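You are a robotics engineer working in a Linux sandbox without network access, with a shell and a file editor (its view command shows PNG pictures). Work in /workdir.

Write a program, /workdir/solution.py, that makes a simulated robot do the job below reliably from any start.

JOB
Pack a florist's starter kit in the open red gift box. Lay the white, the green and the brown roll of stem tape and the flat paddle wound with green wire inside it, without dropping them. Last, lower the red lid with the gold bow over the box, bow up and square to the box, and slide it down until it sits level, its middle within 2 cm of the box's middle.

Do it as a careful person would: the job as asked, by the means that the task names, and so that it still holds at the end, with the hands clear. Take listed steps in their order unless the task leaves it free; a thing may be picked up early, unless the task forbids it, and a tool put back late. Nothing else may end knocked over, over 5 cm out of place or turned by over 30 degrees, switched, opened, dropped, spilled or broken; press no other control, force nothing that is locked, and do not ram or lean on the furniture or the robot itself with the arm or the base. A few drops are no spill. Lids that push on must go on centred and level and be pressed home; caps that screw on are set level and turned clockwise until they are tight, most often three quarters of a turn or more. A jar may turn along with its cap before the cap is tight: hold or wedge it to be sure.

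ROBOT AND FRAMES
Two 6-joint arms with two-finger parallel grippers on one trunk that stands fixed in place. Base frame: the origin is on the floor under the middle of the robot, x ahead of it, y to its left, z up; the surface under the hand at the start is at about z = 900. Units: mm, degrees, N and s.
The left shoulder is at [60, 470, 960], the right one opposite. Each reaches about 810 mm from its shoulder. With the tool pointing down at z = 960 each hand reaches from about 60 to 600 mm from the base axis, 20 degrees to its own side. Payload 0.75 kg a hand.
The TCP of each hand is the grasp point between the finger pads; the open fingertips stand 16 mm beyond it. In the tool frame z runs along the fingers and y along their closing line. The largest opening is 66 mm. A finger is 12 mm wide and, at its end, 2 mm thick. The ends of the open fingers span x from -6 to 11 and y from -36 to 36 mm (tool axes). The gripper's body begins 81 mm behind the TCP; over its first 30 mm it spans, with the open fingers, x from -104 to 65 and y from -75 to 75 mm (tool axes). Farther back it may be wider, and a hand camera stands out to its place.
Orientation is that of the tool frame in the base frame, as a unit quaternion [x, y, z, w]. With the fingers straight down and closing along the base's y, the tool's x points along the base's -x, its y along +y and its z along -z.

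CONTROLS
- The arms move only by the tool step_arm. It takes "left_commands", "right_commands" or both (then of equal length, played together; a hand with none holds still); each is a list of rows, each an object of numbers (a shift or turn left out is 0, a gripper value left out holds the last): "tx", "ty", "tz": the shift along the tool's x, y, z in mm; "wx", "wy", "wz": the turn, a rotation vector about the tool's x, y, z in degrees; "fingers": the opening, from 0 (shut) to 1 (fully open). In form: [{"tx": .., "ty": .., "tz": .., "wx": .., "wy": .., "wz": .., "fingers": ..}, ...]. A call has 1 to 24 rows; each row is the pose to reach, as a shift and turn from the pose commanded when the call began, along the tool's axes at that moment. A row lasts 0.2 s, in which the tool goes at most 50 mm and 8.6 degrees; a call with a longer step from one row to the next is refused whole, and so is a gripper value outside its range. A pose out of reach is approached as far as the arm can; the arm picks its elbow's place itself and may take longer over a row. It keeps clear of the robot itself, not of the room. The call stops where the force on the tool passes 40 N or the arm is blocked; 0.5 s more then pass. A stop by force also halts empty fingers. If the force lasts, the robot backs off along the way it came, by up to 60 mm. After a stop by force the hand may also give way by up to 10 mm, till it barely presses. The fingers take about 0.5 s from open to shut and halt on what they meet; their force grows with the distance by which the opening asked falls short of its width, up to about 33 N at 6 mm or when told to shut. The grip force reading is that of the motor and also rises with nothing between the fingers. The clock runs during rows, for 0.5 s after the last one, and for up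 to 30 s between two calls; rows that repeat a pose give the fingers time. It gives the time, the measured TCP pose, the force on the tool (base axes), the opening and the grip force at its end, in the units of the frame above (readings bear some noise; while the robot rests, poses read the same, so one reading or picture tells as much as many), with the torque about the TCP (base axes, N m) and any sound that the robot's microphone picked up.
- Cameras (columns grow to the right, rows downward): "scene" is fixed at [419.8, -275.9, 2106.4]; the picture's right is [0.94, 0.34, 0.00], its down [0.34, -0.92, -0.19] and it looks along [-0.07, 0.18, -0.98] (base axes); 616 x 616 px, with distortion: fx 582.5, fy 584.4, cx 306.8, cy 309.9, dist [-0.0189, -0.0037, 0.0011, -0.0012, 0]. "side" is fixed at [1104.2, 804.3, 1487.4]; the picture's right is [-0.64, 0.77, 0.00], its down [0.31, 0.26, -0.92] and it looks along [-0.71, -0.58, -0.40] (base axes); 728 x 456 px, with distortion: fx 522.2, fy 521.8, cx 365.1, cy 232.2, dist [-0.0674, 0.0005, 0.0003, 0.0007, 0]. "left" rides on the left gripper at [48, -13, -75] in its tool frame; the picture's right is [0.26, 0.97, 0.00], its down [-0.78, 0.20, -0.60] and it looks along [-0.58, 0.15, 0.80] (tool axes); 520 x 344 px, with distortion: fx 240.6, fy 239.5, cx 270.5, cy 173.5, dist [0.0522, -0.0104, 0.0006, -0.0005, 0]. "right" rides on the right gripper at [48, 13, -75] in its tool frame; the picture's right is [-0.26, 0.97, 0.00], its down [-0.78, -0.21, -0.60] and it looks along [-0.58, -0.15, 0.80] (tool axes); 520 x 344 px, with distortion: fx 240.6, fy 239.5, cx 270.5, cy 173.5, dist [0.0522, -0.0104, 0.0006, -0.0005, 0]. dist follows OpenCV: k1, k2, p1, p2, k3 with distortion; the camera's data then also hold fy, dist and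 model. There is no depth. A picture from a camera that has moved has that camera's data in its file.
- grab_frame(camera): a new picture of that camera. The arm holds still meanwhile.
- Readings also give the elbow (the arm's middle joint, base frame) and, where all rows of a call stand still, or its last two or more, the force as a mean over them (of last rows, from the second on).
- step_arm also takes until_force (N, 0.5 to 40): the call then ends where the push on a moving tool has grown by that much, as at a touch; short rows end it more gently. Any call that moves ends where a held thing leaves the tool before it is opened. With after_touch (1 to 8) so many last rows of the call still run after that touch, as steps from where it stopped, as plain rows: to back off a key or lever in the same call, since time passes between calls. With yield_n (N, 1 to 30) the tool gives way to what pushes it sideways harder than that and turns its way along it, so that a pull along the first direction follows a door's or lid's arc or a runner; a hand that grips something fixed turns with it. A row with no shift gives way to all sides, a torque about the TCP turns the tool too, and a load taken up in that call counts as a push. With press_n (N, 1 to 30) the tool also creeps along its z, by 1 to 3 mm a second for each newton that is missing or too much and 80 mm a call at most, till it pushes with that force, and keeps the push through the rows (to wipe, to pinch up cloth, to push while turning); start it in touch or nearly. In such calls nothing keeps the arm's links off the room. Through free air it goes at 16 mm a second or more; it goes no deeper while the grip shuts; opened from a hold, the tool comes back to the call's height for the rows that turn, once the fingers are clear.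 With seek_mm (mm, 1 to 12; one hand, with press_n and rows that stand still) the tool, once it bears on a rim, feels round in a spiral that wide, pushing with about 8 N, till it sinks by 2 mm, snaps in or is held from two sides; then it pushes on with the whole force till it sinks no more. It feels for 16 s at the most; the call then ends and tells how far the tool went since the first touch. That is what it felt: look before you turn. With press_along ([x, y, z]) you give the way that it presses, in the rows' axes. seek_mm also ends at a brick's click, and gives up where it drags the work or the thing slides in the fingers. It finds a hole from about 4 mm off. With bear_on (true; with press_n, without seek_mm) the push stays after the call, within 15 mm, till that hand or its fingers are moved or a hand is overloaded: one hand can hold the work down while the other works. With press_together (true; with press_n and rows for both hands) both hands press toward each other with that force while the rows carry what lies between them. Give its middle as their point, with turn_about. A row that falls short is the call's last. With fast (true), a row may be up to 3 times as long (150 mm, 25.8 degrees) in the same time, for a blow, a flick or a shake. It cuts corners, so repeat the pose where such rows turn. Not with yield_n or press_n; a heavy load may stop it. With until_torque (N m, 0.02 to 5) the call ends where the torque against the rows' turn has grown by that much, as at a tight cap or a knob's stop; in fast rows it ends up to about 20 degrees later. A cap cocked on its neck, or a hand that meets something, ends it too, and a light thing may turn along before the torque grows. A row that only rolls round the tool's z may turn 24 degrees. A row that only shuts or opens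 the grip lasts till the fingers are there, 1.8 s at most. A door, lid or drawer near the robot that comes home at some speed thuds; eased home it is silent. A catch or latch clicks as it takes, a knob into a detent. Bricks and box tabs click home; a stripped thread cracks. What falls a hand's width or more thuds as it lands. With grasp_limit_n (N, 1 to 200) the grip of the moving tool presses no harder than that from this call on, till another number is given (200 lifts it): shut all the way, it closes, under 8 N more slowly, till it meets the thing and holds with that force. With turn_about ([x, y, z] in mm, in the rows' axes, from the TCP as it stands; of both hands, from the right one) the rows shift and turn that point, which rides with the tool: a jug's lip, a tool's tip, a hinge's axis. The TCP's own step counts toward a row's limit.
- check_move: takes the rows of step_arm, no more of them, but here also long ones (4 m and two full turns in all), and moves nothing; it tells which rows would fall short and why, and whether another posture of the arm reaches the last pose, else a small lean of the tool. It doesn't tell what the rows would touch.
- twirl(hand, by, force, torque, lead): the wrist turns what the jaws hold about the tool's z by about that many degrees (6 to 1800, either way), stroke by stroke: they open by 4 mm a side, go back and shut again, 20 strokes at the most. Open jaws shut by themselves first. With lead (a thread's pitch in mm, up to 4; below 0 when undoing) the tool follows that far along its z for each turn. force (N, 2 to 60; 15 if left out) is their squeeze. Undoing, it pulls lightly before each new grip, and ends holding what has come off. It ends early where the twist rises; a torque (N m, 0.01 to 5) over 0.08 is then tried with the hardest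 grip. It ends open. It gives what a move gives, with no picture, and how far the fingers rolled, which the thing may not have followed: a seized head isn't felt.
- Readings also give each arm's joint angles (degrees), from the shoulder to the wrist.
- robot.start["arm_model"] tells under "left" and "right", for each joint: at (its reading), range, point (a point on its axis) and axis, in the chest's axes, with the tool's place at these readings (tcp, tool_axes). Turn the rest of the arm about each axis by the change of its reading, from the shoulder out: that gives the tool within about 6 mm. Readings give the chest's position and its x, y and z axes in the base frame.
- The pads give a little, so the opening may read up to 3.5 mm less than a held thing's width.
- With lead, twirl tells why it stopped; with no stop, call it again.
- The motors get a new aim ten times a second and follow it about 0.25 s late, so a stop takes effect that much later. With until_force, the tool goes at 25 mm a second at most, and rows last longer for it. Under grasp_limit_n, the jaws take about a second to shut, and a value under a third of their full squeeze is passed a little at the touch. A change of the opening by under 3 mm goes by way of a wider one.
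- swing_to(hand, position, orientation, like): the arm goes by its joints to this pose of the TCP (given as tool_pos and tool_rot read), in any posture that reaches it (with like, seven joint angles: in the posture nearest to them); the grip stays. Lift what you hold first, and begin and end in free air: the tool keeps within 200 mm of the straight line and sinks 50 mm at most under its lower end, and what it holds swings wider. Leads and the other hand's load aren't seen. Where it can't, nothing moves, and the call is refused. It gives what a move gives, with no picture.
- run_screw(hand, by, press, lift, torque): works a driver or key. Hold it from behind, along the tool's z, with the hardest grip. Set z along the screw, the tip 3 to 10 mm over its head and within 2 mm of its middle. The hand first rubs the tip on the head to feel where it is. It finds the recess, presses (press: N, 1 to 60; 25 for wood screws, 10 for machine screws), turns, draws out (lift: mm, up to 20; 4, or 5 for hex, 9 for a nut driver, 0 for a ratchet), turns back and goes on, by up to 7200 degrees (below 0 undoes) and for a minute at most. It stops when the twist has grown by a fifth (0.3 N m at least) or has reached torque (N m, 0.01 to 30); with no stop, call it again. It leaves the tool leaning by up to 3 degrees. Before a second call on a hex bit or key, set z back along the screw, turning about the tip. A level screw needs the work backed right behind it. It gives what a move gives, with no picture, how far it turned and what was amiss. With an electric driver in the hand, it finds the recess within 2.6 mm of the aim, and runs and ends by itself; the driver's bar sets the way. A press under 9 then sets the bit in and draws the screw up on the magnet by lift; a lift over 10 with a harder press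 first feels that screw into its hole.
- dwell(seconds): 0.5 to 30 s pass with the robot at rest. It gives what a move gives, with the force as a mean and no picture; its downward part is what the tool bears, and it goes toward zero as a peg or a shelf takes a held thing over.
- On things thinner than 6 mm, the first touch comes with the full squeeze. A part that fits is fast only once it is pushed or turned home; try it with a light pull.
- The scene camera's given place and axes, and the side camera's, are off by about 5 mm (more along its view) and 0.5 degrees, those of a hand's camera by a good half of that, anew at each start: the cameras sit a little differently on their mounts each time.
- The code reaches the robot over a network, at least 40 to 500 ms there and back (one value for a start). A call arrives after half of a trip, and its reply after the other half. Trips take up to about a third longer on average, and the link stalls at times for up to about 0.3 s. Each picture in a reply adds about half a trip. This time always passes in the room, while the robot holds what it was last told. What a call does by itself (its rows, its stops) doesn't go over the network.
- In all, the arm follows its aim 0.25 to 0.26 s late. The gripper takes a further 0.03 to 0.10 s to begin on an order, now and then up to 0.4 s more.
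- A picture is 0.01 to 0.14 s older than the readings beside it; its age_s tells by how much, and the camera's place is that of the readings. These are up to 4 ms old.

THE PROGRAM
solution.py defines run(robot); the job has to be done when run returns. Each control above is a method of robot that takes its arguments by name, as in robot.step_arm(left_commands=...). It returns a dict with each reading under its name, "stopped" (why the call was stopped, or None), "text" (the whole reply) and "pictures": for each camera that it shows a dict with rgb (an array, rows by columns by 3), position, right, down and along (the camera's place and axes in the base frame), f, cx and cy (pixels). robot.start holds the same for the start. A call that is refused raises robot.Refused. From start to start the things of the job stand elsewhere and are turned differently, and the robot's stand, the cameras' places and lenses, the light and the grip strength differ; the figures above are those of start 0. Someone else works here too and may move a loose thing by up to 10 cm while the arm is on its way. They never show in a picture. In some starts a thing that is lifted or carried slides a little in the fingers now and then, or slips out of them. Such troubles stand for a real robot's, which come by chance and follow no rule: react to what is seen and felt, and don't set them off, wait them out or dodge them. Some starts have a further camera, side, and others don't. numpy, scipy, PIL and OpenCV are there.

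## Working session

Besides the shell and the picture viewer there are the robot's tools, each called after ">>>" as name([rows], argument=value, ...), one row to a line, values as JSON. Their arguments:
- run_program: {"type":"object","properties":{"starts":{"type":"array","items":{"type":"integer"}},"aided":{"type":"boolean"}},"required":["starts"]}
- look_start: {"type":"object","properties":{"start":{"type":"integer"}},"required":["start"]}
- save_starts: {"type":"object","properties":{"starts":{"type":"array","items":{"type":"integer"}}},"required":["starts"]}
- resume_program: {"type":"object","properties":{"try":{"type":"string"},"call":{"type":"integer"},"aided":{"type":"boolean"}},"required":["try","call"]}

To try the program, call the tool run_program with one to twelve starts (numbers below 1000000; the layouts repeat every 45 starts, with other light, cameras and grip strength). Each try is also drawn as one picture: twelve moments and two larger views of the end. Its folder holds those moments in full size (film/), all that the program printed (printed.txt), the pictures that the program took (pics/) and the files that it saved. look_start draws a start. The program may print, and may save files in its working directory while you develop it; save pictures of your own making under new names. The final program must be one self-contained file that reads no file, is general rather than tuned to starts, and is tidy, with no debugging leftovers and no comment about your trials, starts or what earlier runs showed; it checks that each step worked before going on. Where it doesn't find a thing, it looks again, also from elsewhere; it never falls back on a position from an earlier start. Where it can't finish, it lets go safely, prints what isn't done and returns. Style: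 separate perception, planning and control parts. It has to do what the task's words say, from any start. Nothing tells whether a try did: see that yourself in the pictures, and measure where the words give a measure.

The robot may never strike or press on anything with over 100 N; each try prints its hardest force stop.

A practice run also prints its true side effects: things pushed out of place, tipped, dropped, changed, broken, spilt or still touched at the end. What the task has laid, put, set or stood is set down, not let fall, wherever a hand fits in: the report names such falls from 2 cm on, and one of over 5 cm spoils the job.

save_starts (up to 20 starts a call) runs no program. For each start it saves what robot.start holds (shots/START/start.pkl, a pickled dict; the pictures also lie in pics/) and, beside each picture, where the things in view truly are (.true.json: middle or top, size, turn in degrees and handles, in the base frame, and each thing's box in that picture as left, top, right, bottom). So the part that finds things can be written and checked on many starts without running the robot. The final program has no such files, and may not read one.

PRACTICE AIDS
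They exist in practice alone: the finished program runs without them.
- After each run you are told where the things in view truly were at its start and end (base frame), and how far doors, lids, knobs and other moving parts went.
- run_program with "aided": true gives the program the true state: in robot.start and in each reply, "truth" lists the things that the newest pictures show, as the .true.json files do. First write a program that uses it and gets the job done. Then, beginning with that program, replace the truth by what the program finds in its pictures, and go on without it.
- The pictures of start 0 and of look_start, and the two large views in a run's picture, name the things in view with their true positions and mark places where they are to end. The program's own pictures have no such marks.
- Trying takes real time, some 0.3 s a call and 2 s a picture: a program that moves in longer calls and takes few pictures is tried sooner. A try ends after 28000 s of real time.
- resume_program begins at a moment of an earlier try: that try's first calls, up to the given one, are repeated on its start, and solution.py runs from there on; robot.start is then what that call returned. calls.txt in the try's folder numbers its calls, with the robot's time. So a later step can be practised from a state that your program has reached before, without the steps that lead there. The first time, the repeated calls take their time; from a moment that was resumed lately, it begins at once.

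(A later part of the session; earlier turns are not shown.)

```bash
cd /workdir; cat src/c_perception.py src/d_kinematics.py
```

```text
# ======================================================================================
# Perception: the outlines of the shapes are fitted to colour steps in the pictures
# ======================================================================================

def tone(rgb):
    """Colour as log ratios and (less trusted) log brightness: steps in it hardly depend on light."""
    r, g, b = np.moveaxis(np.log(np.asarray(rgb, np.float32) + 12), -1, 0)
    return np.stack([0.2 * (r + g + b), r - g, g - b], axis=-1)


MATERIALS = list(COLOURS) + ["arm"]
TONES = tone(list(COLOURS.values()) + [COLOURS["finger"]])


class Picture:
    """One picture and its camera, a frame with axes right, down and along."""

    def __init__(self, data, camera=None):
        self.rgb = np.asarray(data["rgb"], np.float32)
        self.tone = tone(cv2.GaussianBlur(self.rgb, (0, 0), 0.6))
        self.size = np.array(self.rgb.shape[1::-1])
        self.focal = np.array([data["f"], data.get("fy", data["f"])], float)
        self.centre = np.array([data["cx"], data["cy"]], float)
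        self.dist = np.asarray(data.get("dist", np.zeros(5)), float)
        self.camera = camera or Frame(self.given_pose(data))

    @staticmethod
    def given_pose(data):
        u, _, v = np.linalg.svd(np.array([data["right"], data["down"], data["along"]], float).T)
        return Pose(data["position"], u @ v)

    def project(self, points):
        """Pixels of points; those far outside the view get a pixel outside the picture."""
        q = self.camera.world.local(points)
        x, y = np.moveaxis(q[..., :2] / np.maximum(q[..., 2:], 1e-3), -1, 0)
        r2 = np.minimum(x * x + y * y, 3.0)
        k1, k2, p1, p2, k3 = self.dist
        gain = 1 + r2 * (k1 + r2 * (k2 + r2 * k3))
        bent = np.stack([x * gain + 2 * p1 * x * y + p2 * (r2 + 2 * x * x),
                         y * gain + 2 * p2 * x * y + p1 * (r2 + 2 * y * y)], axis=-1)
        return np.where((r2 < 3.0)[..., None], bent * self.focal + self.centre, -1e4)

    def rays(self, pixels):
        flat = (np.asarray(pixels, float).reshape(-1, 1, 2) - self.centre) / self.focal
        flat = cv2.undistortPoints(flat, np.eye(3), self.dist)[:, 0]
        return unit(np.c_[flat, np.ones(len(flat))]) @ self.camera.world.R.T

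    def on_level(self, pixels, z):
        eye, rays = self.camera.world.p, self.rays(pixels)
        return eye + rays * ((z - eye[2]) / rays[:, 2])[:, None]

    def holds(self, pixels, margin=3):
        return np.all((pixels >= margin) & (pixels <= self.size - 1 - margin), axis=-1)


def lookup(image, pixels):
    pixels = np.ascontiguousarray(pixels, np.float32)
    return cv2.remap(image, pixels, None, cv2.INTER_LINEAR, borderMode=cv2.BORDER_REPLICATE)


def cast(eye, rays, bodies):
    """Distance, material and body (-1: the table) that each ray meets first."""
    depth = np.full(len(rays), np.inf)
    material, owner = np.zeros(len(rays), int), np.full(len(rays), -1)
    for index, body in enumerate(bodies):
        pose = body.world
        local_eye, local_rays = pose.local(eye), rays @ pose.R
        for solid in body.solids:
            entry = solid.entry(local_eye, local_rays)
            nearer = entry < depth
            depth[nearer], owner[nearer] = entry[nearer], index
            material[nearer] = MATERIALS.index(solid.material)
    return depth, material, owner


class Outline:
    """Points on the visible edges of the tracked bodies, and the colour step due at each."""

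    SPACING = 3.0

    def __init__(self, picture, tracked, bodies):
        self.picture = picture
        eye = picture.camera.world.p
        parts = [self.edge_points(body, eye) for body in tracked]
        points, tangents = (np.concatenate([part[i] for part in parts]) for i in (0, 1))
        owner = np.concatenate([np.full(len(part[0]), i) for i, part in enumerate(parts)])
        pixels = picture.project(points)
        keep = picture.holds(pixels, 5)
        points, tangents, owner, pixels = points[keep], tangents[keep], owner[keep], pixels[keep]
        along = unit(picture.project(points + 0.1 * tangents) - pixels)
        normals = along[:, ::-1] * (1, -1)
        keep, steps = self.visible_steps(points, pixels, normals, tracked, bodies)
        self.points, self.owner, self.pixels = points[keep], owner[keep], pixels[keep]
        self.normals, self.steps = normals[keep], steps[keep]

    def edge_points(self, body, eye):
        pose = body.world
        edges = pose.apply(np.concatenate([solid.outline(pose.local(eye)) for solid in body.solids]))
        spans = edges[:, 1] - edges[:, 0]
        sights = edges.mean(axis=1) - eye
        seen = np.linalg.norm(np.cross(spans, sights), axis=1) / (sights ** 2).sum(axis=1)
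        counts = np.minimum(np.round(seen * self.picture.focal[0] / self.SPACING), 80).astype(int)
        edge = np.repeat(np.arange(len(edges)), counts)
        share = (np.arange(len(edge)) - (np.cumsum(counts) - counts)[edge] + 0.5) / counts[edge]
        return edges[edge, 0] + spans[edge] * share[:, None], unit(spans[edge])

    def visible_steps(self, points, pixels, normals, tracked, bodies):
        count, eye = len(points), self.picture.camera.world.p
        if not count:
            return np.zeros(0, bool), np.zeros((0, 3))
        probes = np.concatenate([pixels + shift * normals for shift in (0, -1.5, 1.5, -5, 5)])
        depth, material, owner = (a.reshape(5, count) for a in cast(eye, self.picture.rays(probes), bodies))
        distance = np.linalg.norm(points - eye, axis=1)
        steps = TONES[material[2]] - TONES[material[1]]
        foreign = np.array([body not in tracked for body in bodies] + [False])[owner]
        masked = (material == MATERIALS.index("arm")) | (foreign & (material == MATERIALS.index("finger")))
        hidden = (depth[0] < distance - 3) | (masked & (depth < distance + 40)).any(axis=0)
        hidden |= (np.maximum(depth[1], depth[2]) < distance - 3)
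        return ~hidden & (np.linalg.norm(steps, axis=1) > 0.1), steps

    def likeness(self, found):
        """How well found colour steps (points by tries by 3) agree with those due, from 0 to 1."""
        due = np.linalg.norm(self.steps, axis=1)[:, None]
        part = np.maximum(np.einsum("ntc,nc->nt", found, self.steps) / due, 0)
        agreement = part ** 2 / ((found ** 2).sum(axis=2) + 1e-4)
        return agreement * np.tanh(part / (0.3 * due + 0.06))

    def search(self, reach):
        """Offset along each normal to the best colour step within reach, and its likeness."""
        offsets = np.arange(-reach - 3.5, reach + 3.6, 0.5)
        lines = self.pixels[:, None] + offsets[:, None] * self.normals[:, None]
        sideways = self.normals[:, None, ::-1] * (1, -1)
        tones, rgb = (sum(lookup(image, lines + k * sideways) for k in (-1, 0, 1)) / 3
                      for image in (self.picture.tone, self.picture.rgb))
        likeness = self.likeness(tones[:, 6:] - tones[:, :-6])[:, 4:-4]
        contrast = np.linalg.norm(rgb[:, 4:] - rgb[:, :-4], axis=2)[:, 4:-4]
        before, at, after = contrast[:, :-2], contrast[:, 1:-1], contrast[:, 2:]
        offsets = offsets[7:-7]
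        merit = likeness * ((at >= before) & (at >= after)) * (1 - 0.4 * (offsets / reach) ** 2)
        best = np.arange(len(merit)), merit.argmax(axis=1)
        fine = 0.25 * (after - before)[best] / np.maximum((2 * at - before - after)[best], 1e-3)
        return offsets[best[1]] + np.clip(fine, -0.25, 0.25), likeness[best] * (merit[best] > 0)

    def best_shifts(self, reach, count=3):
        """The few shifts of the whole outline within reach that suit the picture best."""
        grid = np.arange(-reach, reach + 0.1, 2.0)
        shifts = np.stack(np.meshgrid(grid, grid), axis=-1).reshape(-1, 2)
        smooth = cv2.GaussianBlur(self.picture.tone, (0, 0), 1.2)
        spots = (self.pixels[:, None] + shifts).astype(np.float32)
        across = 3 * self.normals[:, None].astype(np.float32)
        score = self.likeness(lookup(smooth, spots + across) - lookup(smooth, spots - across)).mean(axis=0)
        peaks = score == cv2.dilate(score.reshape(len(grid), -1), np.ones((5, 5))).ravel()
        return shifts[np.argsort(-score * peaks)[:count]]

    def slopes(self, tracked, frames):
        """How far each point moves along its normal for a small step of each frame."""
        gradient = np.stack([((self.picture.project(self.points + 0.1 * axis) - self.pixels)
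                              * self.normals).sum(axis=1) / 0.1 for axis in np.eye(3)], axis=1)
        columns = []
        for frame in frames:
            rides = np.array([body.rides_on(frame) for body in tracked], float)[self.owner]
            sign = rides - self.picture.camera.rides_on(frame)
            axes = frame.parent.world.R if frame.parent else np.eye(3)
            moment = np.radians(np.cross(self.points - frame.world.p, gradient))
            columns.append(sign[:, None] * np.c_[gradient @ axes, moment @ axes])
        return np.hstack(columns)


@dataclass
class Fit:
    """The outcome of a fit: matched and due edge points of each body, and the spread left."""
    matched: dict
    due: dict
    spread: dict
    cost: float

    def share(self, *bodies):
        bodies = bodies or self.due
        return sum(self.matched[b] for b in bodies) / max(sum(self.due[b] for b in bodies), 1)

    def confirms(self, body, share=0.5, points=12):
        return self.matched[body] >= points and self.share(body) >= share

    @property
    def merit(self):
        return self.share() - 0.004 * self.cost


class Fitter:
    """Moves some frames, each held near its pose by a spread, till the outlines suit the pictures."""

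    NOISE = 1.5

    def __init__(self, pictures, tracked, bodies, spreads):
        self.pictures, self.tracked, self.bodies = pictures, list(tracked), list(bodies)
        self.frames = list(spreads)
        self.priors = [frame.pose for frame in self.frames]
        self.stiffness = np.diag(np.maximum(np.concatenate(list(spreads.values())), 1e-3) ** -2.0)

    def offset(self):
        return np.concatenate([prior.step_to(f.pose) for prior, f in zip(self.priors, self.frames)])

    def place(self, poses):
        for frame, pose in zip(self.frames, poses):
            frame.pose = pose

    def outlines(self):
        found = (Outline(picture, self.tracked, self.bodies) for picture in self.pictures)
        return [outline for outline in found if len(outline.points)]

    def solve(self, slopes, offsets, weights, scale):
        step, offset = np.zeros(slopes.shape[1]), self.offset()
        for width in (3 * scale, 2 * scale, scale, scale):
            robust = weights / (1 + ((offsets - slopes @ step) / width) ** 2) ** 2 / self.NOISE ** 2
            normal = slopes.T @ (slopes * robust[:, None]) + self.stiffness
            step = np.linalg.solve(normal, slopes.T @ (robust * offsets) - self.stiffness @ offset)
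        self.place([f.pose.nudged(part) for f, part in zip(self.frames, step.reshape(-1, 6))])
        return step, normal

    def refine(self, reaches=(8, 5, 3, 3)):
        matched, due = np.zeros((2, len(self.tracked)))
        normal = self.stiffness
        for reach in reaches:
            outlines = self.outlines()
            if not outlines:
                break
            slopes = np.vstack([o.slopes(self.tracked, self.frames) for o in outlines])
            offsets, weights = np.hstack([o.search(reach) for o in outlines])
            step, normal = self.solve(slopes, offsets, weights, 0.5 + reach / 3)
            owner = np.concatenate([o.owner for o in outlines])
            good = (np.abs(offsets - slopes @ step) < 1.5) & (weights > 0.3)
            matched, due = (np.bincount(owner, w, len(self.tracked)) for w in (good, None))
        spread = np.sqrt(np.diag(np.linalg.inv(normal))).reshape(-1, 6)
        return Fit(dict(zip(self.tracked, matched)), dict(zip(self.tracked, due)),
                   dict(zip(self.frames, spread)), self.offset() @ self.stiffness @ self.offset())

    def search(self, reach, reaches=(10, 6, 4, 3, 3)):
        """Like refine, for outlines that may be many pixels off in the first picture."""
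        start = [frame.pose for frame in self.frames]
        outline = Outline(self.pictures[0], self.tracked, self.bodies)
        if not len(outline.points):
            return self.refine(reaches)
        slopes, tries = outline.slopes(self.tracked, self.frames), []
        for shift in outline.best_shifts(reach):
            self.place(start)
            self.solve(slopes, outline.normals @ shift, np.full(len(slopes), 20 / len(slopes)), reach)
            tries.append((self.refine(reaches), [frame.pose for frame in self.frames]))
            if tries[-1][0].merit > 0.75:
                break
        fit, poses = max(tries, key=lambda entry: entry[0].merit)
        self.place(poses)
        return fit


# ======================================================================================
# Kinematics: six joints (waist, shoulder, elbow, forearm roll, wrist bend, tool roll)
# ======================================================================================

class Linkage:
    """One arm's joints. With all angles zero it points straight up, the tool's axes as the base's."""

    AXES = np.eye(3)[[2, 1, 1, 2, 1, 2]]

    def __init__(self, start, side):
        model = start["arm_model"][side]
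        points = np.array(model["point"]) + start["chest position"]
        self.shoulder = points[1]
        self.upper, self.fore = length(points[3] - points[1]), length(points[5] - points[3])
        self.hand = length(np.array(model["tcp"]) - model["point"][5])
        self.bend_limit = model["range"][5][1]
        self.roll_limit = model["range"][6][1]

    def chain(self, joints):
        """The pose of the tool, and a point and the direction of each joint's axis."""
        pose, points, axes = Pose(self.shoulder), [], []
        for angle, axis, link in zip(joints, self.AXES, (0, self.upper, self.fore, 0, self.hand, 0)):
            points.append(pose.p)
            axes.append(pose.R @ axis)
            pose = pose @ Pose(R=turn(angle * axis)) @ Pose((0, 0, link))
        return pose, np.array(points), np.array(axes)

    def stretch(self, tool):
        """Distance from the shoulder to the wrist."""
        return length(tool.p - self.hand * tool.R[:, 2] - self.shoulder)

    def joints(self, tool):
        """Joint angles with the elbow up and the wrist bent downward."""
        wrist = tool.p - self.hand * tool.R[:, 2] - self.shoulder
        span = min(length(wrist), self.upper + self.fore - 1e-6)
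        elbow = np.arccos((span ** 2 - self.upper ** 2 - self.fore ** 2) / (2 * self.upper * self.fore))
        shoulder = (np.arctan2(length(wrist[:2]), wrist[2])
                    - np.arctan2(self.fore * np.sin(elbow), self.upper + self.fore * np.cos(elbow)))
        waist, shoulder, elbow = heading(wrist), np.degrees(shoulder), np.degrees(elbow)
        m = (turn((0, 0, waist)) @ turn((0, shoulder + elbow, 0))).T @ tool.R
        bend = np.degrees(np.arccos(np.clip(m[2, 2], -1, 1)))
        return np.array([waist, shoulder, elbow, heading(m[:, 2]), bend, heading((-m[2, 0], m[2, 1]))])
```

```bash
cd /workdir; cat dev/util.py dev/exp.py dev/list.py dev/build.sh dev/montage.py; cat solution.py
```

```text
import sys,json,pickle; sys.path.insert(0,'/workdir/dev')
from lib import *
from montage import montage
np.set_printoptions(precision=2,suppress=True,linewidth=170)
def truth_bodies(things,lid_yaw=0):
    out={}; cols=['white','green','brown']
    for t in things:
        if 'centre' not in t: continue
        p=Pose.level(t['centre'][0],t['centre'][1],t['foot_top_z'][0],t['yaw']); n=t['name']
        if n=='stem tape': c=cols.pop(0); out[c]=Frame(p,solids=roll_shape(c),name=c)
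        elif n=='gift box': out['box']=Frame(p,solids=box_shape(),name='box')
        elif n=='box lid': out['lid']=Frame(p@Pose.level(0,0,0,lid_yaw),solids=lid_shape(),name='lid')
        elif n.startswith('paddle'): out['paddle']=Frame(p,solids=paddle_shape(),name='paddle')
    return out
def shot(s):
    return pickle.load(open(f'/workdir/shots/{s}/start.pkl','rb')), json.load(open(f'/workdir/shots/{s}/pics/000_scene.true.json'))['things']
def draw(pic,tracked,bodies,z=2,crop=None):
    im=cv2.resize(pic.rgb[...,::-1].astype(np.uint8),None,fx=z,fy=z,interpolation=cv2.INTER_CUBIC)
    o=Outline(pic,list(tracked),list(bodies))
    if len(o.points):
        off,w=o.search(3)
        for p,f,k in zip(o.pixels,off,w):
            c=(255,255,0) if k>0.3 and abs(f)<1.5 else (255,0,255)
            cv2.circle(im,tuple(np.round(((p+0.5)*z-0.5)*8).astype(int)),6,c,-1,cv2.LINE_AA,3)
        if crop:
            c=(o.pixels.min(0)+o.pixels.max(0))/2*z; x,y=np.maximum(c-np.array(crop)/2,0).astype(int); im=im[y:y+crop[1],x:x+crop[0]]
    return im
def rpose(r,h): return Pose(r[h+'_tool_pos'],Rotation.from_quat(r[h+'_tool_rot']).as_matrix())
def handframes(r,h,data,mount=None):
    hand=Frame(rpose(r,h),name='hand'); w=r[h+'_gripper_width']
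    cam=Frame(mount or hand.pose.inverse()@Picture.given_pose(data),hand,name='cam')
    F=[Frame(Pose((0,s*w/2,0)),hand,finger_shape(s),name=f'f{s}') for s in (-1,1)]
    return hand,cam,F
import numpy as np, pickle, time, os
from scipy.spatial.transform import Rotation as Rot
SH={'left':np.array([60,470,960.]),'right':np.array([60,-470,960.])}
def pose(r,h):
    return np.array(r[h+'_tool_pos'],float), Rot.from_quat(r[h+'_tool_rot'])
def tool_rot(h,p,tilt,roll,daz=0):
    d=np.array(p)-SH[h]; az=np.degrees(np.arctan2(d[1],d[0]))+daz
    return Rot.from_euler('z',az,degrees=True)*Rot.from_euler('y',180-tilt,degrees=True)*Rot.from_euler('z',roll,degrees=True)
class X:
    def __init__(s,robot):
        s.robot=robot; s.r=robot.start; s.log=[('start',robot.start,None)]
        s.cmd={h:pose(s.r,h) for h in SH}
    def go(s,h,p,R,fingers=None,step=35,hold=0,**kw):
        p0,R0=s.cmd[h]
        d=R0.inv().apply(np.array(p)-p0); w=(R0.inv()*R).as_rotvec(degrees=True)
        n=int(max(1,np.ceil(np.linalg.norm(d)/step),np.ceil(np.linalg.norm(w)/7.5)))
        if n+hold>24:
            s.go(h,p0+R0.apply(d/2),R0*Rot.from_rotvec(w/2,degrees=True),fingers,step,**kw); return s.go(h,p,R,fingers,step,hold,**kw)
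        rows=[dict(zip(['tx','ty','tz','wx','wy','wz'],map(float,np.r_[d,w]*min(k+1,n)/n))) for k in range(n+hold)]
        if fingers is not None:
            for x in rows: x['fingers']=fingers
        r=s.r=s.robot.step_arm(**{h+'_commands':rows},**kw); s.cmd[h]=(np.array(p,float),R)
        s.log.append(('go',r,(h,np.array(p,float),R.as_quat())))
        p1,R1=pose(r,h)
        print('go',h,np.round(p,1),'err',np.round(p1-p,1),np.round((R1*R.inv()).as_rotvec(degrees=True),2),'F',r[h+'_force'],'w',r[h+'_gripper_width'],r[h+'_finger_force'],'wr',round(np.linalg.norm(p1-R1.apply([0,0,199.7])-SH[h])),'t',r['time_s'],r['stopped'])
        if r['stopped']: s.cmd[h]=(p1,R1)
        return r
    def pic(s,c):
        r=s.robot.grab_frame(camera=c); s.log.append(('pic',r,(c,s.r))); return r
    def save(s): pickle.dump(s.log,open('log.pkl','wb'))
import json,pickle,sys,numpy as np,glob,os
for s in sorted(int(x) for x in os.listdir('shots')):
    d=pickle.load(open(f'shots/{s}/start.pkl','rb'))
    t=json.load(open(f'shots/{s}/pics/000_scene.true.json'))['things']
    print(s, 'L',d['left_tool_pos'],'R',d['right_tool_pos'],'scene',d['pictures']['scene']['position'],d['pictures']['scene']['f'], list(d['pictures']), d['chest position'])
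    for x in t:
        if 'centre' in x: print('    ',x['name'][:12].ljust(12),x['centre'],x['size'],x['yaw'],x['foot_top_z'], '' if 'box' in x else 'NOBOX')
cd /workdir; cat src/*.py > dev/lib.py
import sys,cv2,numpy as np
def montage(files,out,cols,scale=1.0,labels=None):
    ims=[cv2.imread(f) if isinstance(f,str) else f for f in files]
    ims=[cv2.resize(i,None,fx=scale,fy=scale,interpolation=cv2.INTER_AREA if scale<1 else cv2.INTER_CUBIC) for i in ims]
    h=max(i.shape[0] for i in ims); w=max(i.shape[1] for i in ims)
    rows=(len(ims)+cols-1)//cols
    M=np.zeros((rows*h,cols*w,3),np.uint8)
    for k,i in enumerate(ims):
        r,c=divmod(k,cols); M[r*h:r*h+i.shape[0],c*w:c*w+i.shape[1]]=i
        t=labels[k] if labels else (files[k][-28:] if isinstance(files[k],str) else str(k))
        cv2.putText(M,t,(c*w+4,r*h+14),0,0.45,(0,255,255),1)
    cv2.imwrite(out,M)
if __name__=='__main__':
    montage(sys.argv[4:],sys.argv[1],int(sys.argv[2]),float(sys.argv[3]))
import sys; sys.path.insert(0,'/workdir/dev')
from exp import *
from util import Linkage,Pose,rpose,turn
import io,contextlib
np.set_printoptions(precision=1,suppress=True,linewidth=190,floatmode='fixed',sign=' ')
def run(robot):
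    x=X(robot); h='right'; K=Linkage(robot.start,h); out=open('out.txt','w')
    p0=np.array([600.,-470,1000]); R=tool_rot(h,p0,25,0)
    def go(d,note='',**k):
        with contextlib.redirect_stdout(io.StringIO()): r=x.go(h,p0+d,R,**k)
        T=Pose(p0+d,R.as_matrix()); M=rpose(r,h); q=K.joints(M); _,P,A=K.chain(q)
        F=np.array(r[h+'_force']); tau=(np.cross(A,M.p-P)@F/1000+A@np.array(r[h+'_ft_torque']))
        print(np.array(d,float),'err',T.step_to(M),'lag10',10*(q-K.joints(T)),'tau10',10*tau,'F',F,r['stopped'] or '',note,file=out)
    go([0,0,20],fingers=0.5)
    for z in (0,-10,-13,-16,-19,-22,-25,-28): go([0,0,z])
    for z in (-31,-34,-37): go([0,0,z],'slow',step=0.8)
    for y in (1,2,3,4,5,6): go([0,y,-37])
    for a in (2,4,6,4,2,0,-2): go([a,6,-37])
    for z in (-60,-70,-75,-80,-85,-90,-95,-100,-105,-110,-120): go([0,0,z],step=5)
    go([0,0,-40]); go([0,0,-60]); go([0,0,-120],'uf',step=3,until_force=8)
    x.cmd[h]=(p0+[0,0,-100],R); go([0,0,-100],'zero'); go([0,0,-50],'up50'); go([0,0,-60],'down10')
    out.close(); x.save(); print(x.log[-4][1]['text'][-300:])
```

View /workdir/start0/pics/000_scene.png

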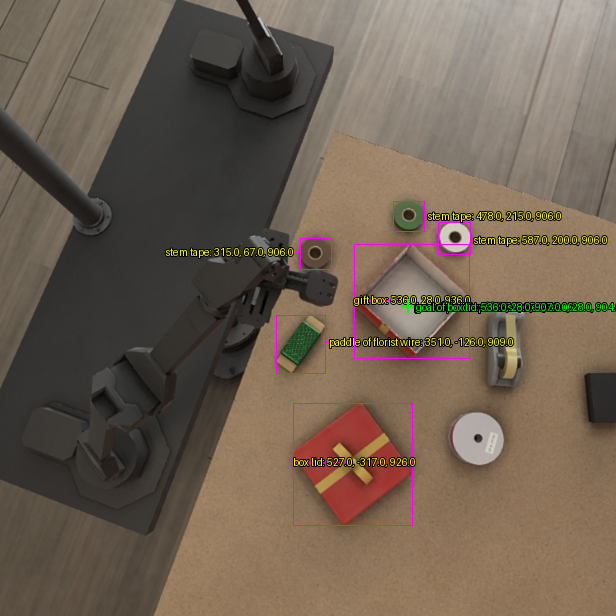

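View /workdir/start0/pics/000_side.png

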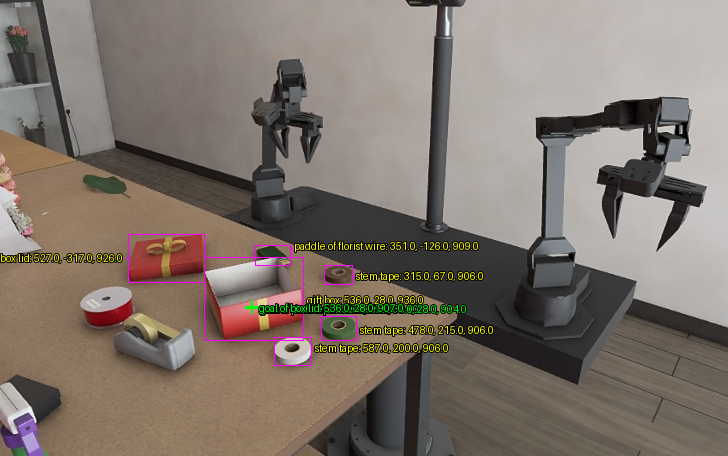

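```bash
cd /workdir; python3 dev/list.py | cut -c1-170 | head -120; cat shots/0/pics/000_scene.true.json | head -c 3000
```

```text
0 L [251.5, 659.5, 1152.6] R [276.5, -88.2, 1158.1] scene [ 419.8 -275.9 2106.4] 582.5 ['scene', 'right', 'left', 'side'] [-0.1, 0.0, 960.1]
     stem tape    [587.0, 200.0, 906.0] [66.0, 66.0, 13.0] -23.0 [900.0, 913.0] 
     stem tape    [478.0, 215.0, 906.0] [66.0, 66.0, 13.0] 2.0 [900.0, 913.0] 
     stem tape    [315.0, 67.0, 906.0] [66.0, 66.0, 13.0] 165.0 [900.0, 913.0] 
     paddle of fl [351.0, -126.0, 909.0] [120.0, 50.0, 18.0] -106.0 [900.0, 918.0] 
     box lid      [527.0, -317.0, 926.0] [169.0, 169.0, 52.0] -34.0 [900.0, 952.0] 
     gift box     [536.0, 28.0, 936.0] [161.0, 161.0, 72.0] 156.0 [900.0, 972.0] 
1 L [282.4, 214.2, 1159.2] R [300.3, -470.3, 1158.6] scene [ 729.6 -134.  1967.6] 469.7 ['scene', 'right', 'left', 'side'] [-0.0, -0.1, 960.0]
     stem tape    [499.0, 326.0, 906.0] [66.0, 66.0, 13.0] -126.0 [900.0, 913.0] 
     stem tape    [372.0, 395.0, 906.0] [66.0, 66.0, 13.0] -158.0 [900.0, 913.0] 
     stem tape    [343.0, 185.0, 906.0] [66.0, 66.0, 13.0] -154.0 [900.0, 913.0] 
     paddle of fl [319.0, -61.0, 909.0] [120.0, 50.0, 18.0] 35.0 [900.0, 918.0] 
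     box lid      [567.0, -188.0, 926.0] [169.0, 169.0, 52.0] -21.0 [900.0, 952.0] 
     gift box     [561.0, 67.0, 936.0] [161.0, 161.0, 72.0] 17.0 [900.0, 972.0] 
2 L [298.0, 192.2, 1180.2] R [271.9, -101.5, 1158.1] scene [ 549.4  -56.  1962. ] 534.7 ['scene', 'right', 'left', 'side'] [-0.0, 0.0, 960.1]
     stem tape    [495.0, 262.0, 906.0] [66.0, 66.0, 13.0] 158.0 [900.0, 913.0] 
     stem tape    [369.0, 290.0, 906.0] [66.0, 66.0, 13.0] -93.0 [900.0, 913.0] 
     stem tape    [358.0, 100.0, 906.0] [66.0, 66.0, 13.0] 38.0 [900.0, 913.0] 
     paddle of fl [373.0, -60.0, 909.0] [120.0, 50.0, 18.0] 86.0 [900.0, 918.0] 
     box lid      [541.0, -221.0, 926.0] [169.0, 169.0, 52.0] -178.0 [900.0, 952.0] 
     gift box     [538.0, -7.0, 936.0] [161.0, 161.0, 72.0] 106.0 [900.0, 972.0] 
3 L [300.4, 470.1, 1158.4] R [300.2, -188.6, 1158.9] scene [ 319.2  191.3 2084.3] 808.0 ['scene', 'right', 'left', 'side'] [-0.1, 0.0, 959.8]
     stem tape    [457.0, 183.0, 906.0] [66.0, 66.0, 13.0] -70.0 [900.0, 913.0] 
     stem tape    [323.0, 75.0, 906.0] [66.0, 66.0, 13.0] -18.0 [900.0, 913.0] 
     stem tape    [325.0, -41.0, 906.0] [66.0, 66.0, 13.0] -38.0 [900.0, 913.0] 
     paddle of fl [312.0, -192.0, 909.0] [120.0, 50.0, 18.0] 104.0 [900.0, 918.0] 
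     box lid      [502.0, -361.0, 926.0] [169.0, 169.0, 52.0] -87.0 [900.0, 952.0] 
     gift box     [481.0, -58.0, 936.0] [161.0, 161.0, 72.0] 4.0 [900.0, 972.0] 
4 L [260.7, 649.3, 1149.1] R [260.4, -127.2, 1158.2] scene [ 444.7 -127.4 2106.6] 632.0 ['scene', 'right', 'left', 'side'] [-0.2, 0.0, 959.8]
     stem tape    [577.0, 186.0, 906.0] [66.0, 66.0, 13.0] 143.0 [900.0, 913.0] 
     stem tape    [431.0, 239.0, 906.0] [66.0, 66.0, 13.0] -140.0 [900.0, 913.0] 
     stem tape    [310.0, 32.0, 906.0] [66.0, 66.0, 13.0] 73.0 [900.0, 913.0] 
     paddle of fl [315.0, -186.0, 909.0] [120.0, 50.0, 18.0] 48.0 [900.0, 918.0] 
     box lid      [489.0, -298.0, 926.0] [169.0, 169.0, 52.0] -82.0 [900.0, 952.0] 
     gift box     [525.0, -15.0, 936.0] [161.0, 161.0, 72.0] -100.0 [900.0, 972.0] 
5 L [284.4, 211.7, 1159.0] R [300.6, -469.9, 1158.6] scene [ 586.1  -85.1 1989.6] 482.9 ['scene', 'right', 'left', 'side'] [-0.0, -0.0, 960.0]
     stem tape    [468.0, 334.0, 906.0] [66.0, 66.0, 13.0] -172.0 [900.0, 913.0] 
     stem tape    [314.0, 248.0, 906.0] [66.0, 66.0, 13.0] 85.0 [900.0, 913.0] 
     stem tape    [327.0, 145.0, 906.0] [66.0, 66.0, 13.0] -21.0 [900.0, 913.0] 
     paddle of fl [309.0, -56.0, 909.0] [120.0, 50.0, 18.0] -75.0 [900.0, 918.0] 
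     box lid      [583.0, -187.0, 926.0] [169.0, 169.0, 52.0] -96.0 [900.0, 952.0] 
     gift box     [550.0, 117.0, 936.0] [161.0, 161.0, 72.0] 69.0 [900.0, 972.0] 
6 L [300.7, 469.8, 1158.2] R [288.5, -206.3, 1159.3] scene [ 613.1  109.1 2053.7] 511.3 ['scene', 'right', 'left', 'side'] [0.1, -0.0, 959.9]
     stem tape    [500.0, 112.0, 906.0] [66.0, 66.0, 13.0] 91.0 [900.0, 913.0] 
     stem tape    [323.0, 121.0, 906.0] [66.0, 66.0, 13.0] -53.0 [900.0, 913.0] 
     stem tape    [302.0, 6.0, 906.0] [66.0, 66.0, 13.0] 31.0 [900.0, 913.0] 
     paddle of fl [345.0, -299.0, 909.0] [120.0, 50.0, 18.0] -43.0 [900.0, 918.0] 
     box lid      [529.0, -301.0, 926.0] [169.0, 169.0, 52.0] 15.0 [900.0, 952.0] 
     gift box     [539.0, -44.0, 936.0] [161.0, 161.0, 72.0] -174.0 [900.0, 972.0] 
7 L [200.3, 699.4, 1151.0] R [300.6, -470.3, 1158.5] scene [ 317.6  305.9 2150.1] 743.0 ['scene', 'right', 'left', 'side'] [0.0, 0.0, 960.0]
     stem tape    [636.0, 297.0, 906.0] [66.0, 66.0, 13.0] 17.0 [900.0, 913.0] 
     stem tape    [499.0, 384.0, 906.0] [66.0, 66.0, 13.0] -72.0 [900.0, 913.0] 
     stem tape    [401.0, 237.0, 906.0] [66.0, 66.0, 13.0] -173.0 [900.0, 913.0] 
     paddle of fl [344.0, -22.0, 909.0] [120.0, 50.0, 18.0] -32.0 [900.0, 918.0] 
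     box lid      [568.0, -110.0, 926.0] [169.0, 169.0, 52.0] -173.0 [900.0, 952.0] 
     gift box     [553.0, 120.0, 936.0] [161.0, 161.0, 72.0] -90.0 [900.0, 972.0] 
8 L [300.4, 469.8, 1157.7] R [297.2, -192.7, 1159.0] scene [ 677.6   34.6 2028.6] 545.7 ['scene', 'right', 'left', 'side'] [0.1, -0.2, 960.2]
     stem tape    [605.0, 123.0, 906.0] [66.0, 66.0, 13.0] 153.0 [900.0, 913.0] 
     stem tape    [342.0, 164.0, 906.0] [66.0, 66.0, 13.0] 4.0 [900.0, 913.0] 
     stem tape    [317.0, -124.0, 906.0] [66.0, 66.0, 13.0] 4.0 [900.0, 913.0] 
     paddle of fl [335.0, -274.0, 909.0] [120.0, 50.0, 18.0] 100.0 [900.0, 918.0] 
     box lid      [529.0, -330.0, 926.0] [169.0, 169.0, 52.0] -91.0 [900.0, 952.0] 
     gift box     [450.0, -96.0, 936.0] [161.0, 161.0, 72.0] -90.0 [900.0, 972.0] 
9 L [220.1, 687.3, 1173.9] R [281.4, -74.8, 1158.1] scene [ 477.5  280.6 2104.3] 805.5 ['scene', 'right', 'left', 'side'] [0.1, 0.0, 960.0]
     stem tape    [529.0, 304.0, 906.0] [66.0, 66.0, 13.0] 119.0 [900.0, 913.0] 
     stem tape    [393.0, 255.0, 906.0] [66.0, 66.0, 13.0] 7.0 [900.0, 913.0] 
     stem tape    [307.0, 120.0, 906.0] [66.0, 66.0, 13.0] 6.0 [900.0, 913.0] 
     paddle of fl [313.0, -69.0, 909.0] [120.0, 50.0, 18.0] 71.0 [900.0, 918.0] 
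     box lid      [506.0, -159.0, 926.0] [169.0, 169.0, 52.0] 68.0 [900.0, 952.0] 
     gift box     [547.0, 83.0, 936.0] [161.0, 161.0, 72.0] -79.0 [900.0, 972.0] 
10 L [309.6, 173.2, 1158.1] R [300.4, -470.3, 1158.0] scene [ 564.3 -200.4 1972.3] 519.3 ['scene', 'right', 'left', 'side'] [-0.0, 0.1, 960.0]
     stem tape    [567.0, 257.0, 906.0] [66.0, 66.0, 13.0] -41.0 [900.0, 913.0] 
     stem tape    [453.0, 265.0, 906.0] [66.0, 66.0, 13.0] -99.0 [900.0, 913.0] 
     stem tape    [358.0, 73.0, 906.0] [66.0, 66.0, 13.0] 141.0 [900.0, 913.0] 
     paddle of fl [365.0, -68.0, 909.0] [120.0, 50.0, 18.0] 103.0 [900.0, 918.0] 
     box lid      [490.0, -260.0, 926.0] [169.0, 169.0, 52.0] -67.0 [900.0, 952.0] 
     gift box     [590.0, 75.0, 936.0] [161.0, 161.0, 72.0] -80.0 [900.0, 972.0] 
11 L [268.6, 110.8, 1158.0] R [272.0, -100.5, 1158.6] scene [ 648.9   79.4 1961. ] 556.1 ['scene', 'right', 'left', 'side'] [0.1, 0.0, 960.0]
     stem tape    [461.0, 246.0, 906.0] [66.0, 66.0, 13.0] -140.0 [900.0, 913.0] 
     stem tape    [340.0, 170.0, 906.0] [66.0, 66.0, 13.0] -53.0 [900.0, 913.0] 
     stem tape    [307.0, 3.0, 906.0] [66.0, 66.0, 13.0] 171.0 [900.0, 913.0] 
     paddle of fl [376.0, -198.0, 909.0] [120.0, 50.0, 18.0] -136.0 [900.0, 918.0] 
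     box lid      [509.0, -372.0, 926.0] [169.0, 169.0, 52.0] -173.0 [900.0, 952.0] 
     gift box     [553.0, 39.0, 936.0] [161.0, 161.0, 72.0] -108.0 [900.0, 972.0] 
12 L [257.4, 134.9, 1180.1] R [254.2, -140.1, 1159.0] scene [ 443.8 -274.9 1968.6] 531.4 ['scene', 'right', 'left', 'side'] [0.0, 0.2, 959.8]
     stem tape    [327.0, 157.0, 906.0] [66.0, 66.0, 13.0] 96.0 [900.0, 913.0] 
     stem tape    [331.0, 260.0, 906.0] [66.0, 66.0, 13.0] 88.0 [900.0, 913.0] 
     stem tape    [310.0, 35.0, 906.0] [66.0, 66.0, 13.0] 72.0 [900.0, 913.0] 
     paddle of fl [306.0, -124.0, 909.0] [120.0, 50.0, 18.0] 83.0 [900.0, 918.0] 
     box lid      [511.0, -258.0, 926.0] [169.0, 169.0, 52.0] -107.0 [900.0, 952.0] 
     gift box     [510.0, -33.0, 936.0] [161.0, 161.0, 72.0] 87.0 [900.0, 972.0] 
13 L [300.1, 470.2, 1158.0] R [304.1, -182.3, 1158.9] scene [ 368.1 -316.7 2047.7] 672.8 ['scene', 'right', 'left', 'side'] [-0.1, -0.0, 959.9]
     stem tape    [574.0, 82.0, 906.0] [66.0, 66.0, 13.0] -68.0 [900.0, 913.0] 
     stem tape    [463.0, 77.0, 906.0] [66.0, 66.0, 13.0] 51.0 [900.0, 913.0] 
     stem tape    [307.0, -23.0, 906.0] [66.0, 66.0, 13.0] 112.0 [900.0, 913.0] 
     paddle of fl [341.0, -305.0, 909.0] [120.0, 50.0, 18.0] -85.0 [900.0, 918.0] 
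     box lid      [516.0, -358.0, 926.0] [169.0, 169.0, 52.0] 79.0 [900.0, 952.0] 
     gift box     [471.0, -75.0, 936.0] [161.0, 161.0, 72.0] 99.0 [900.0, 972.0] 
14 L [309.0, 173.2, 1158.6] R [266.7, -114.9, 1158.5] scene [ 663.2 -134.5 1892.6] 624.0 ['scene', 'right', 'left', 'side'] [0.1, -0.0, 959.8]
     stem tape    [595.0, 161.0, 906.0] [66.0, 66.0, 13.0] 9.0 [900.0, 913.0] 
     stem tape    [407.0, 254.0, 906.0] [66.0, 66.0, 13.0] 123.0 [900.0, 913.0] 
     stem tape    [320.0, 35.0, 906.0] [66.0, 66.0, 13.0] 19.0 [900.0, 913.0] 
     paddle of fl [312.0, -82.0, 909.0] [120.0, 50.0, 18.0] -10.0 [900.0, 918.0] 
     box lid      [471.0, -233.0, 926.0] [169.0, 169.0, 52.0] 10.0 [900.0, 952.0] 
     gift box     [496.0, 13.0, 936.0] [161.0, 161.0, 72.0] -180.0 [900.0, 972.0] 
15 L [300.5, 470.2, 1177.7] R [255.5, -138.2, 1179.9] scene [ 418.2 -106.9 2099.3] 647.8 ['scene', 'right', 'left', 'side'] [-0.0, -0.1, 959.9]
     stem tape    [532.0, 183.0, 906.0] [66.0, 66.0, 13.0] 120.0 [900.0, 913.0] 
     stem tape    [403.0, 25.0, 906.0] [66.0, 66.0, 13.0] -149.0 [900.0, 913.0] 
     stem tape    [372.0, -75.0, 906.0] [66.0, 66.0, 13.0] -3.0 [900.0, 913.0] 
     paddle of fl [350.0, -239.0, 909.0] [120.0, 50.0, 18.0] 5.0 [900.0, 918.0] 
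     box lid      [540.0, -378.0, 926.0] [169.0, 169.0, 52.0] -9.0 [900.0, 952.0] 
     gift box     [567.0, -80.0, 936.0] [161.0, 161.0, 72.0] -160.0 [900.0, 972.0] 
16 L [272.6, 100.0, 1158.5] R [273.5, -97.6, 1158.5] scene [ 546.1 -277.  1951.5] 535.1 ['scene', 'right', 'left', 'side'] [-0.1, -0.1, 960.1]
     stem tape    [451.0, 156.0, 906.0] [66.0, 66.0, 13.0] 20.0 [900.0, 913.0] 
     stem tape    [353.0, 247.0, 906.0] [66.0, 66.0, 13.0] -110.0 [900.0, 913.0] 
     stem tape    [312.0, -33.0, 906.0] [66.0, 66.0, 13.0] 65.0 [900.0, 913.0] 
     paddle of fl [323.0, -191.0, 909.0] [120.0, 50.0, 18.0] 109.0 [900.0, 918.0] 
     box lid      [516.0, -258.0, 926.0] [169.0, 169.0, 52.0] 157.0 [900.0, 952.0] 
     gift box     [463.0, -2.0, 936.0] [161.0, 161.0, 72.0] -101.0 [900.0, 972.0] 
17 L [272.3, 99.5, 1158.0] R [276.9, -87.1, 1158.0] scene [ 478.3  -37.9 1995.7] 676.4 ['scene', 'right', 'left', 'side'] [0.1, -0.0, 960.1]
{"time_s": 0.0, "things": [{"name": "stem tape", "centre": [587.0, 200.0, 906.0], "size": [66.0, 66.0, 13.0], "yaw": -23.0, "tilt": 0, "foot_top_z": [900.0, 913.0], "box": [438, 222, 470, 254]}, {"name": "gift box", "top": [536.0, 28.0, 904.0], "size": [154.0, 154.0], "yaw": 156.0}, {"name": "stem tape", "centre": [478.0, 215.0, 906.0], "size": [66.0, 66.0, 13.0], "yaw": 2.0, "tilt": 0, "foot_top_z": [900.0, 913.0], "box": [393, 201, 424, 231]}, {"name": "stem tape", "centre": [315.0, 67.0, 906.0], "size": [66.0, 66.0, 13.0], "yaw": 165.0, "tilt": 0, "foot_top_z": [900.0, 913.0], "box": [300, 238, 331, 269]}, {"name": "paddle of florist wire", "centre": [351.0, -126.0, 909.0], "size": [120.0, 50.0, 18.0], "yaw": -106.0, "tilt": 0, "foot_top_z": [900.0, 918.0], "box": [276, 315, 325, 373]}, {"name": "box lid", "centre": [527.0, -317.0, 926.0], "size":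 [169.0, 169.0, 52.0], "yaw": -34.0, "tilt": 0, "foot_top_z": [900.0, 952.0], "box": [293, 403, 412, 525]}, {"name": "gift box", "centre": [536.0, 28.0, 936.0], "size": [161.0, 161.0, 72.0], "yaw": 156.0, "tilt": 0, "foot_top_z": [900.0, 972.0], "box": [354, 244, 469, 358]}]}
```

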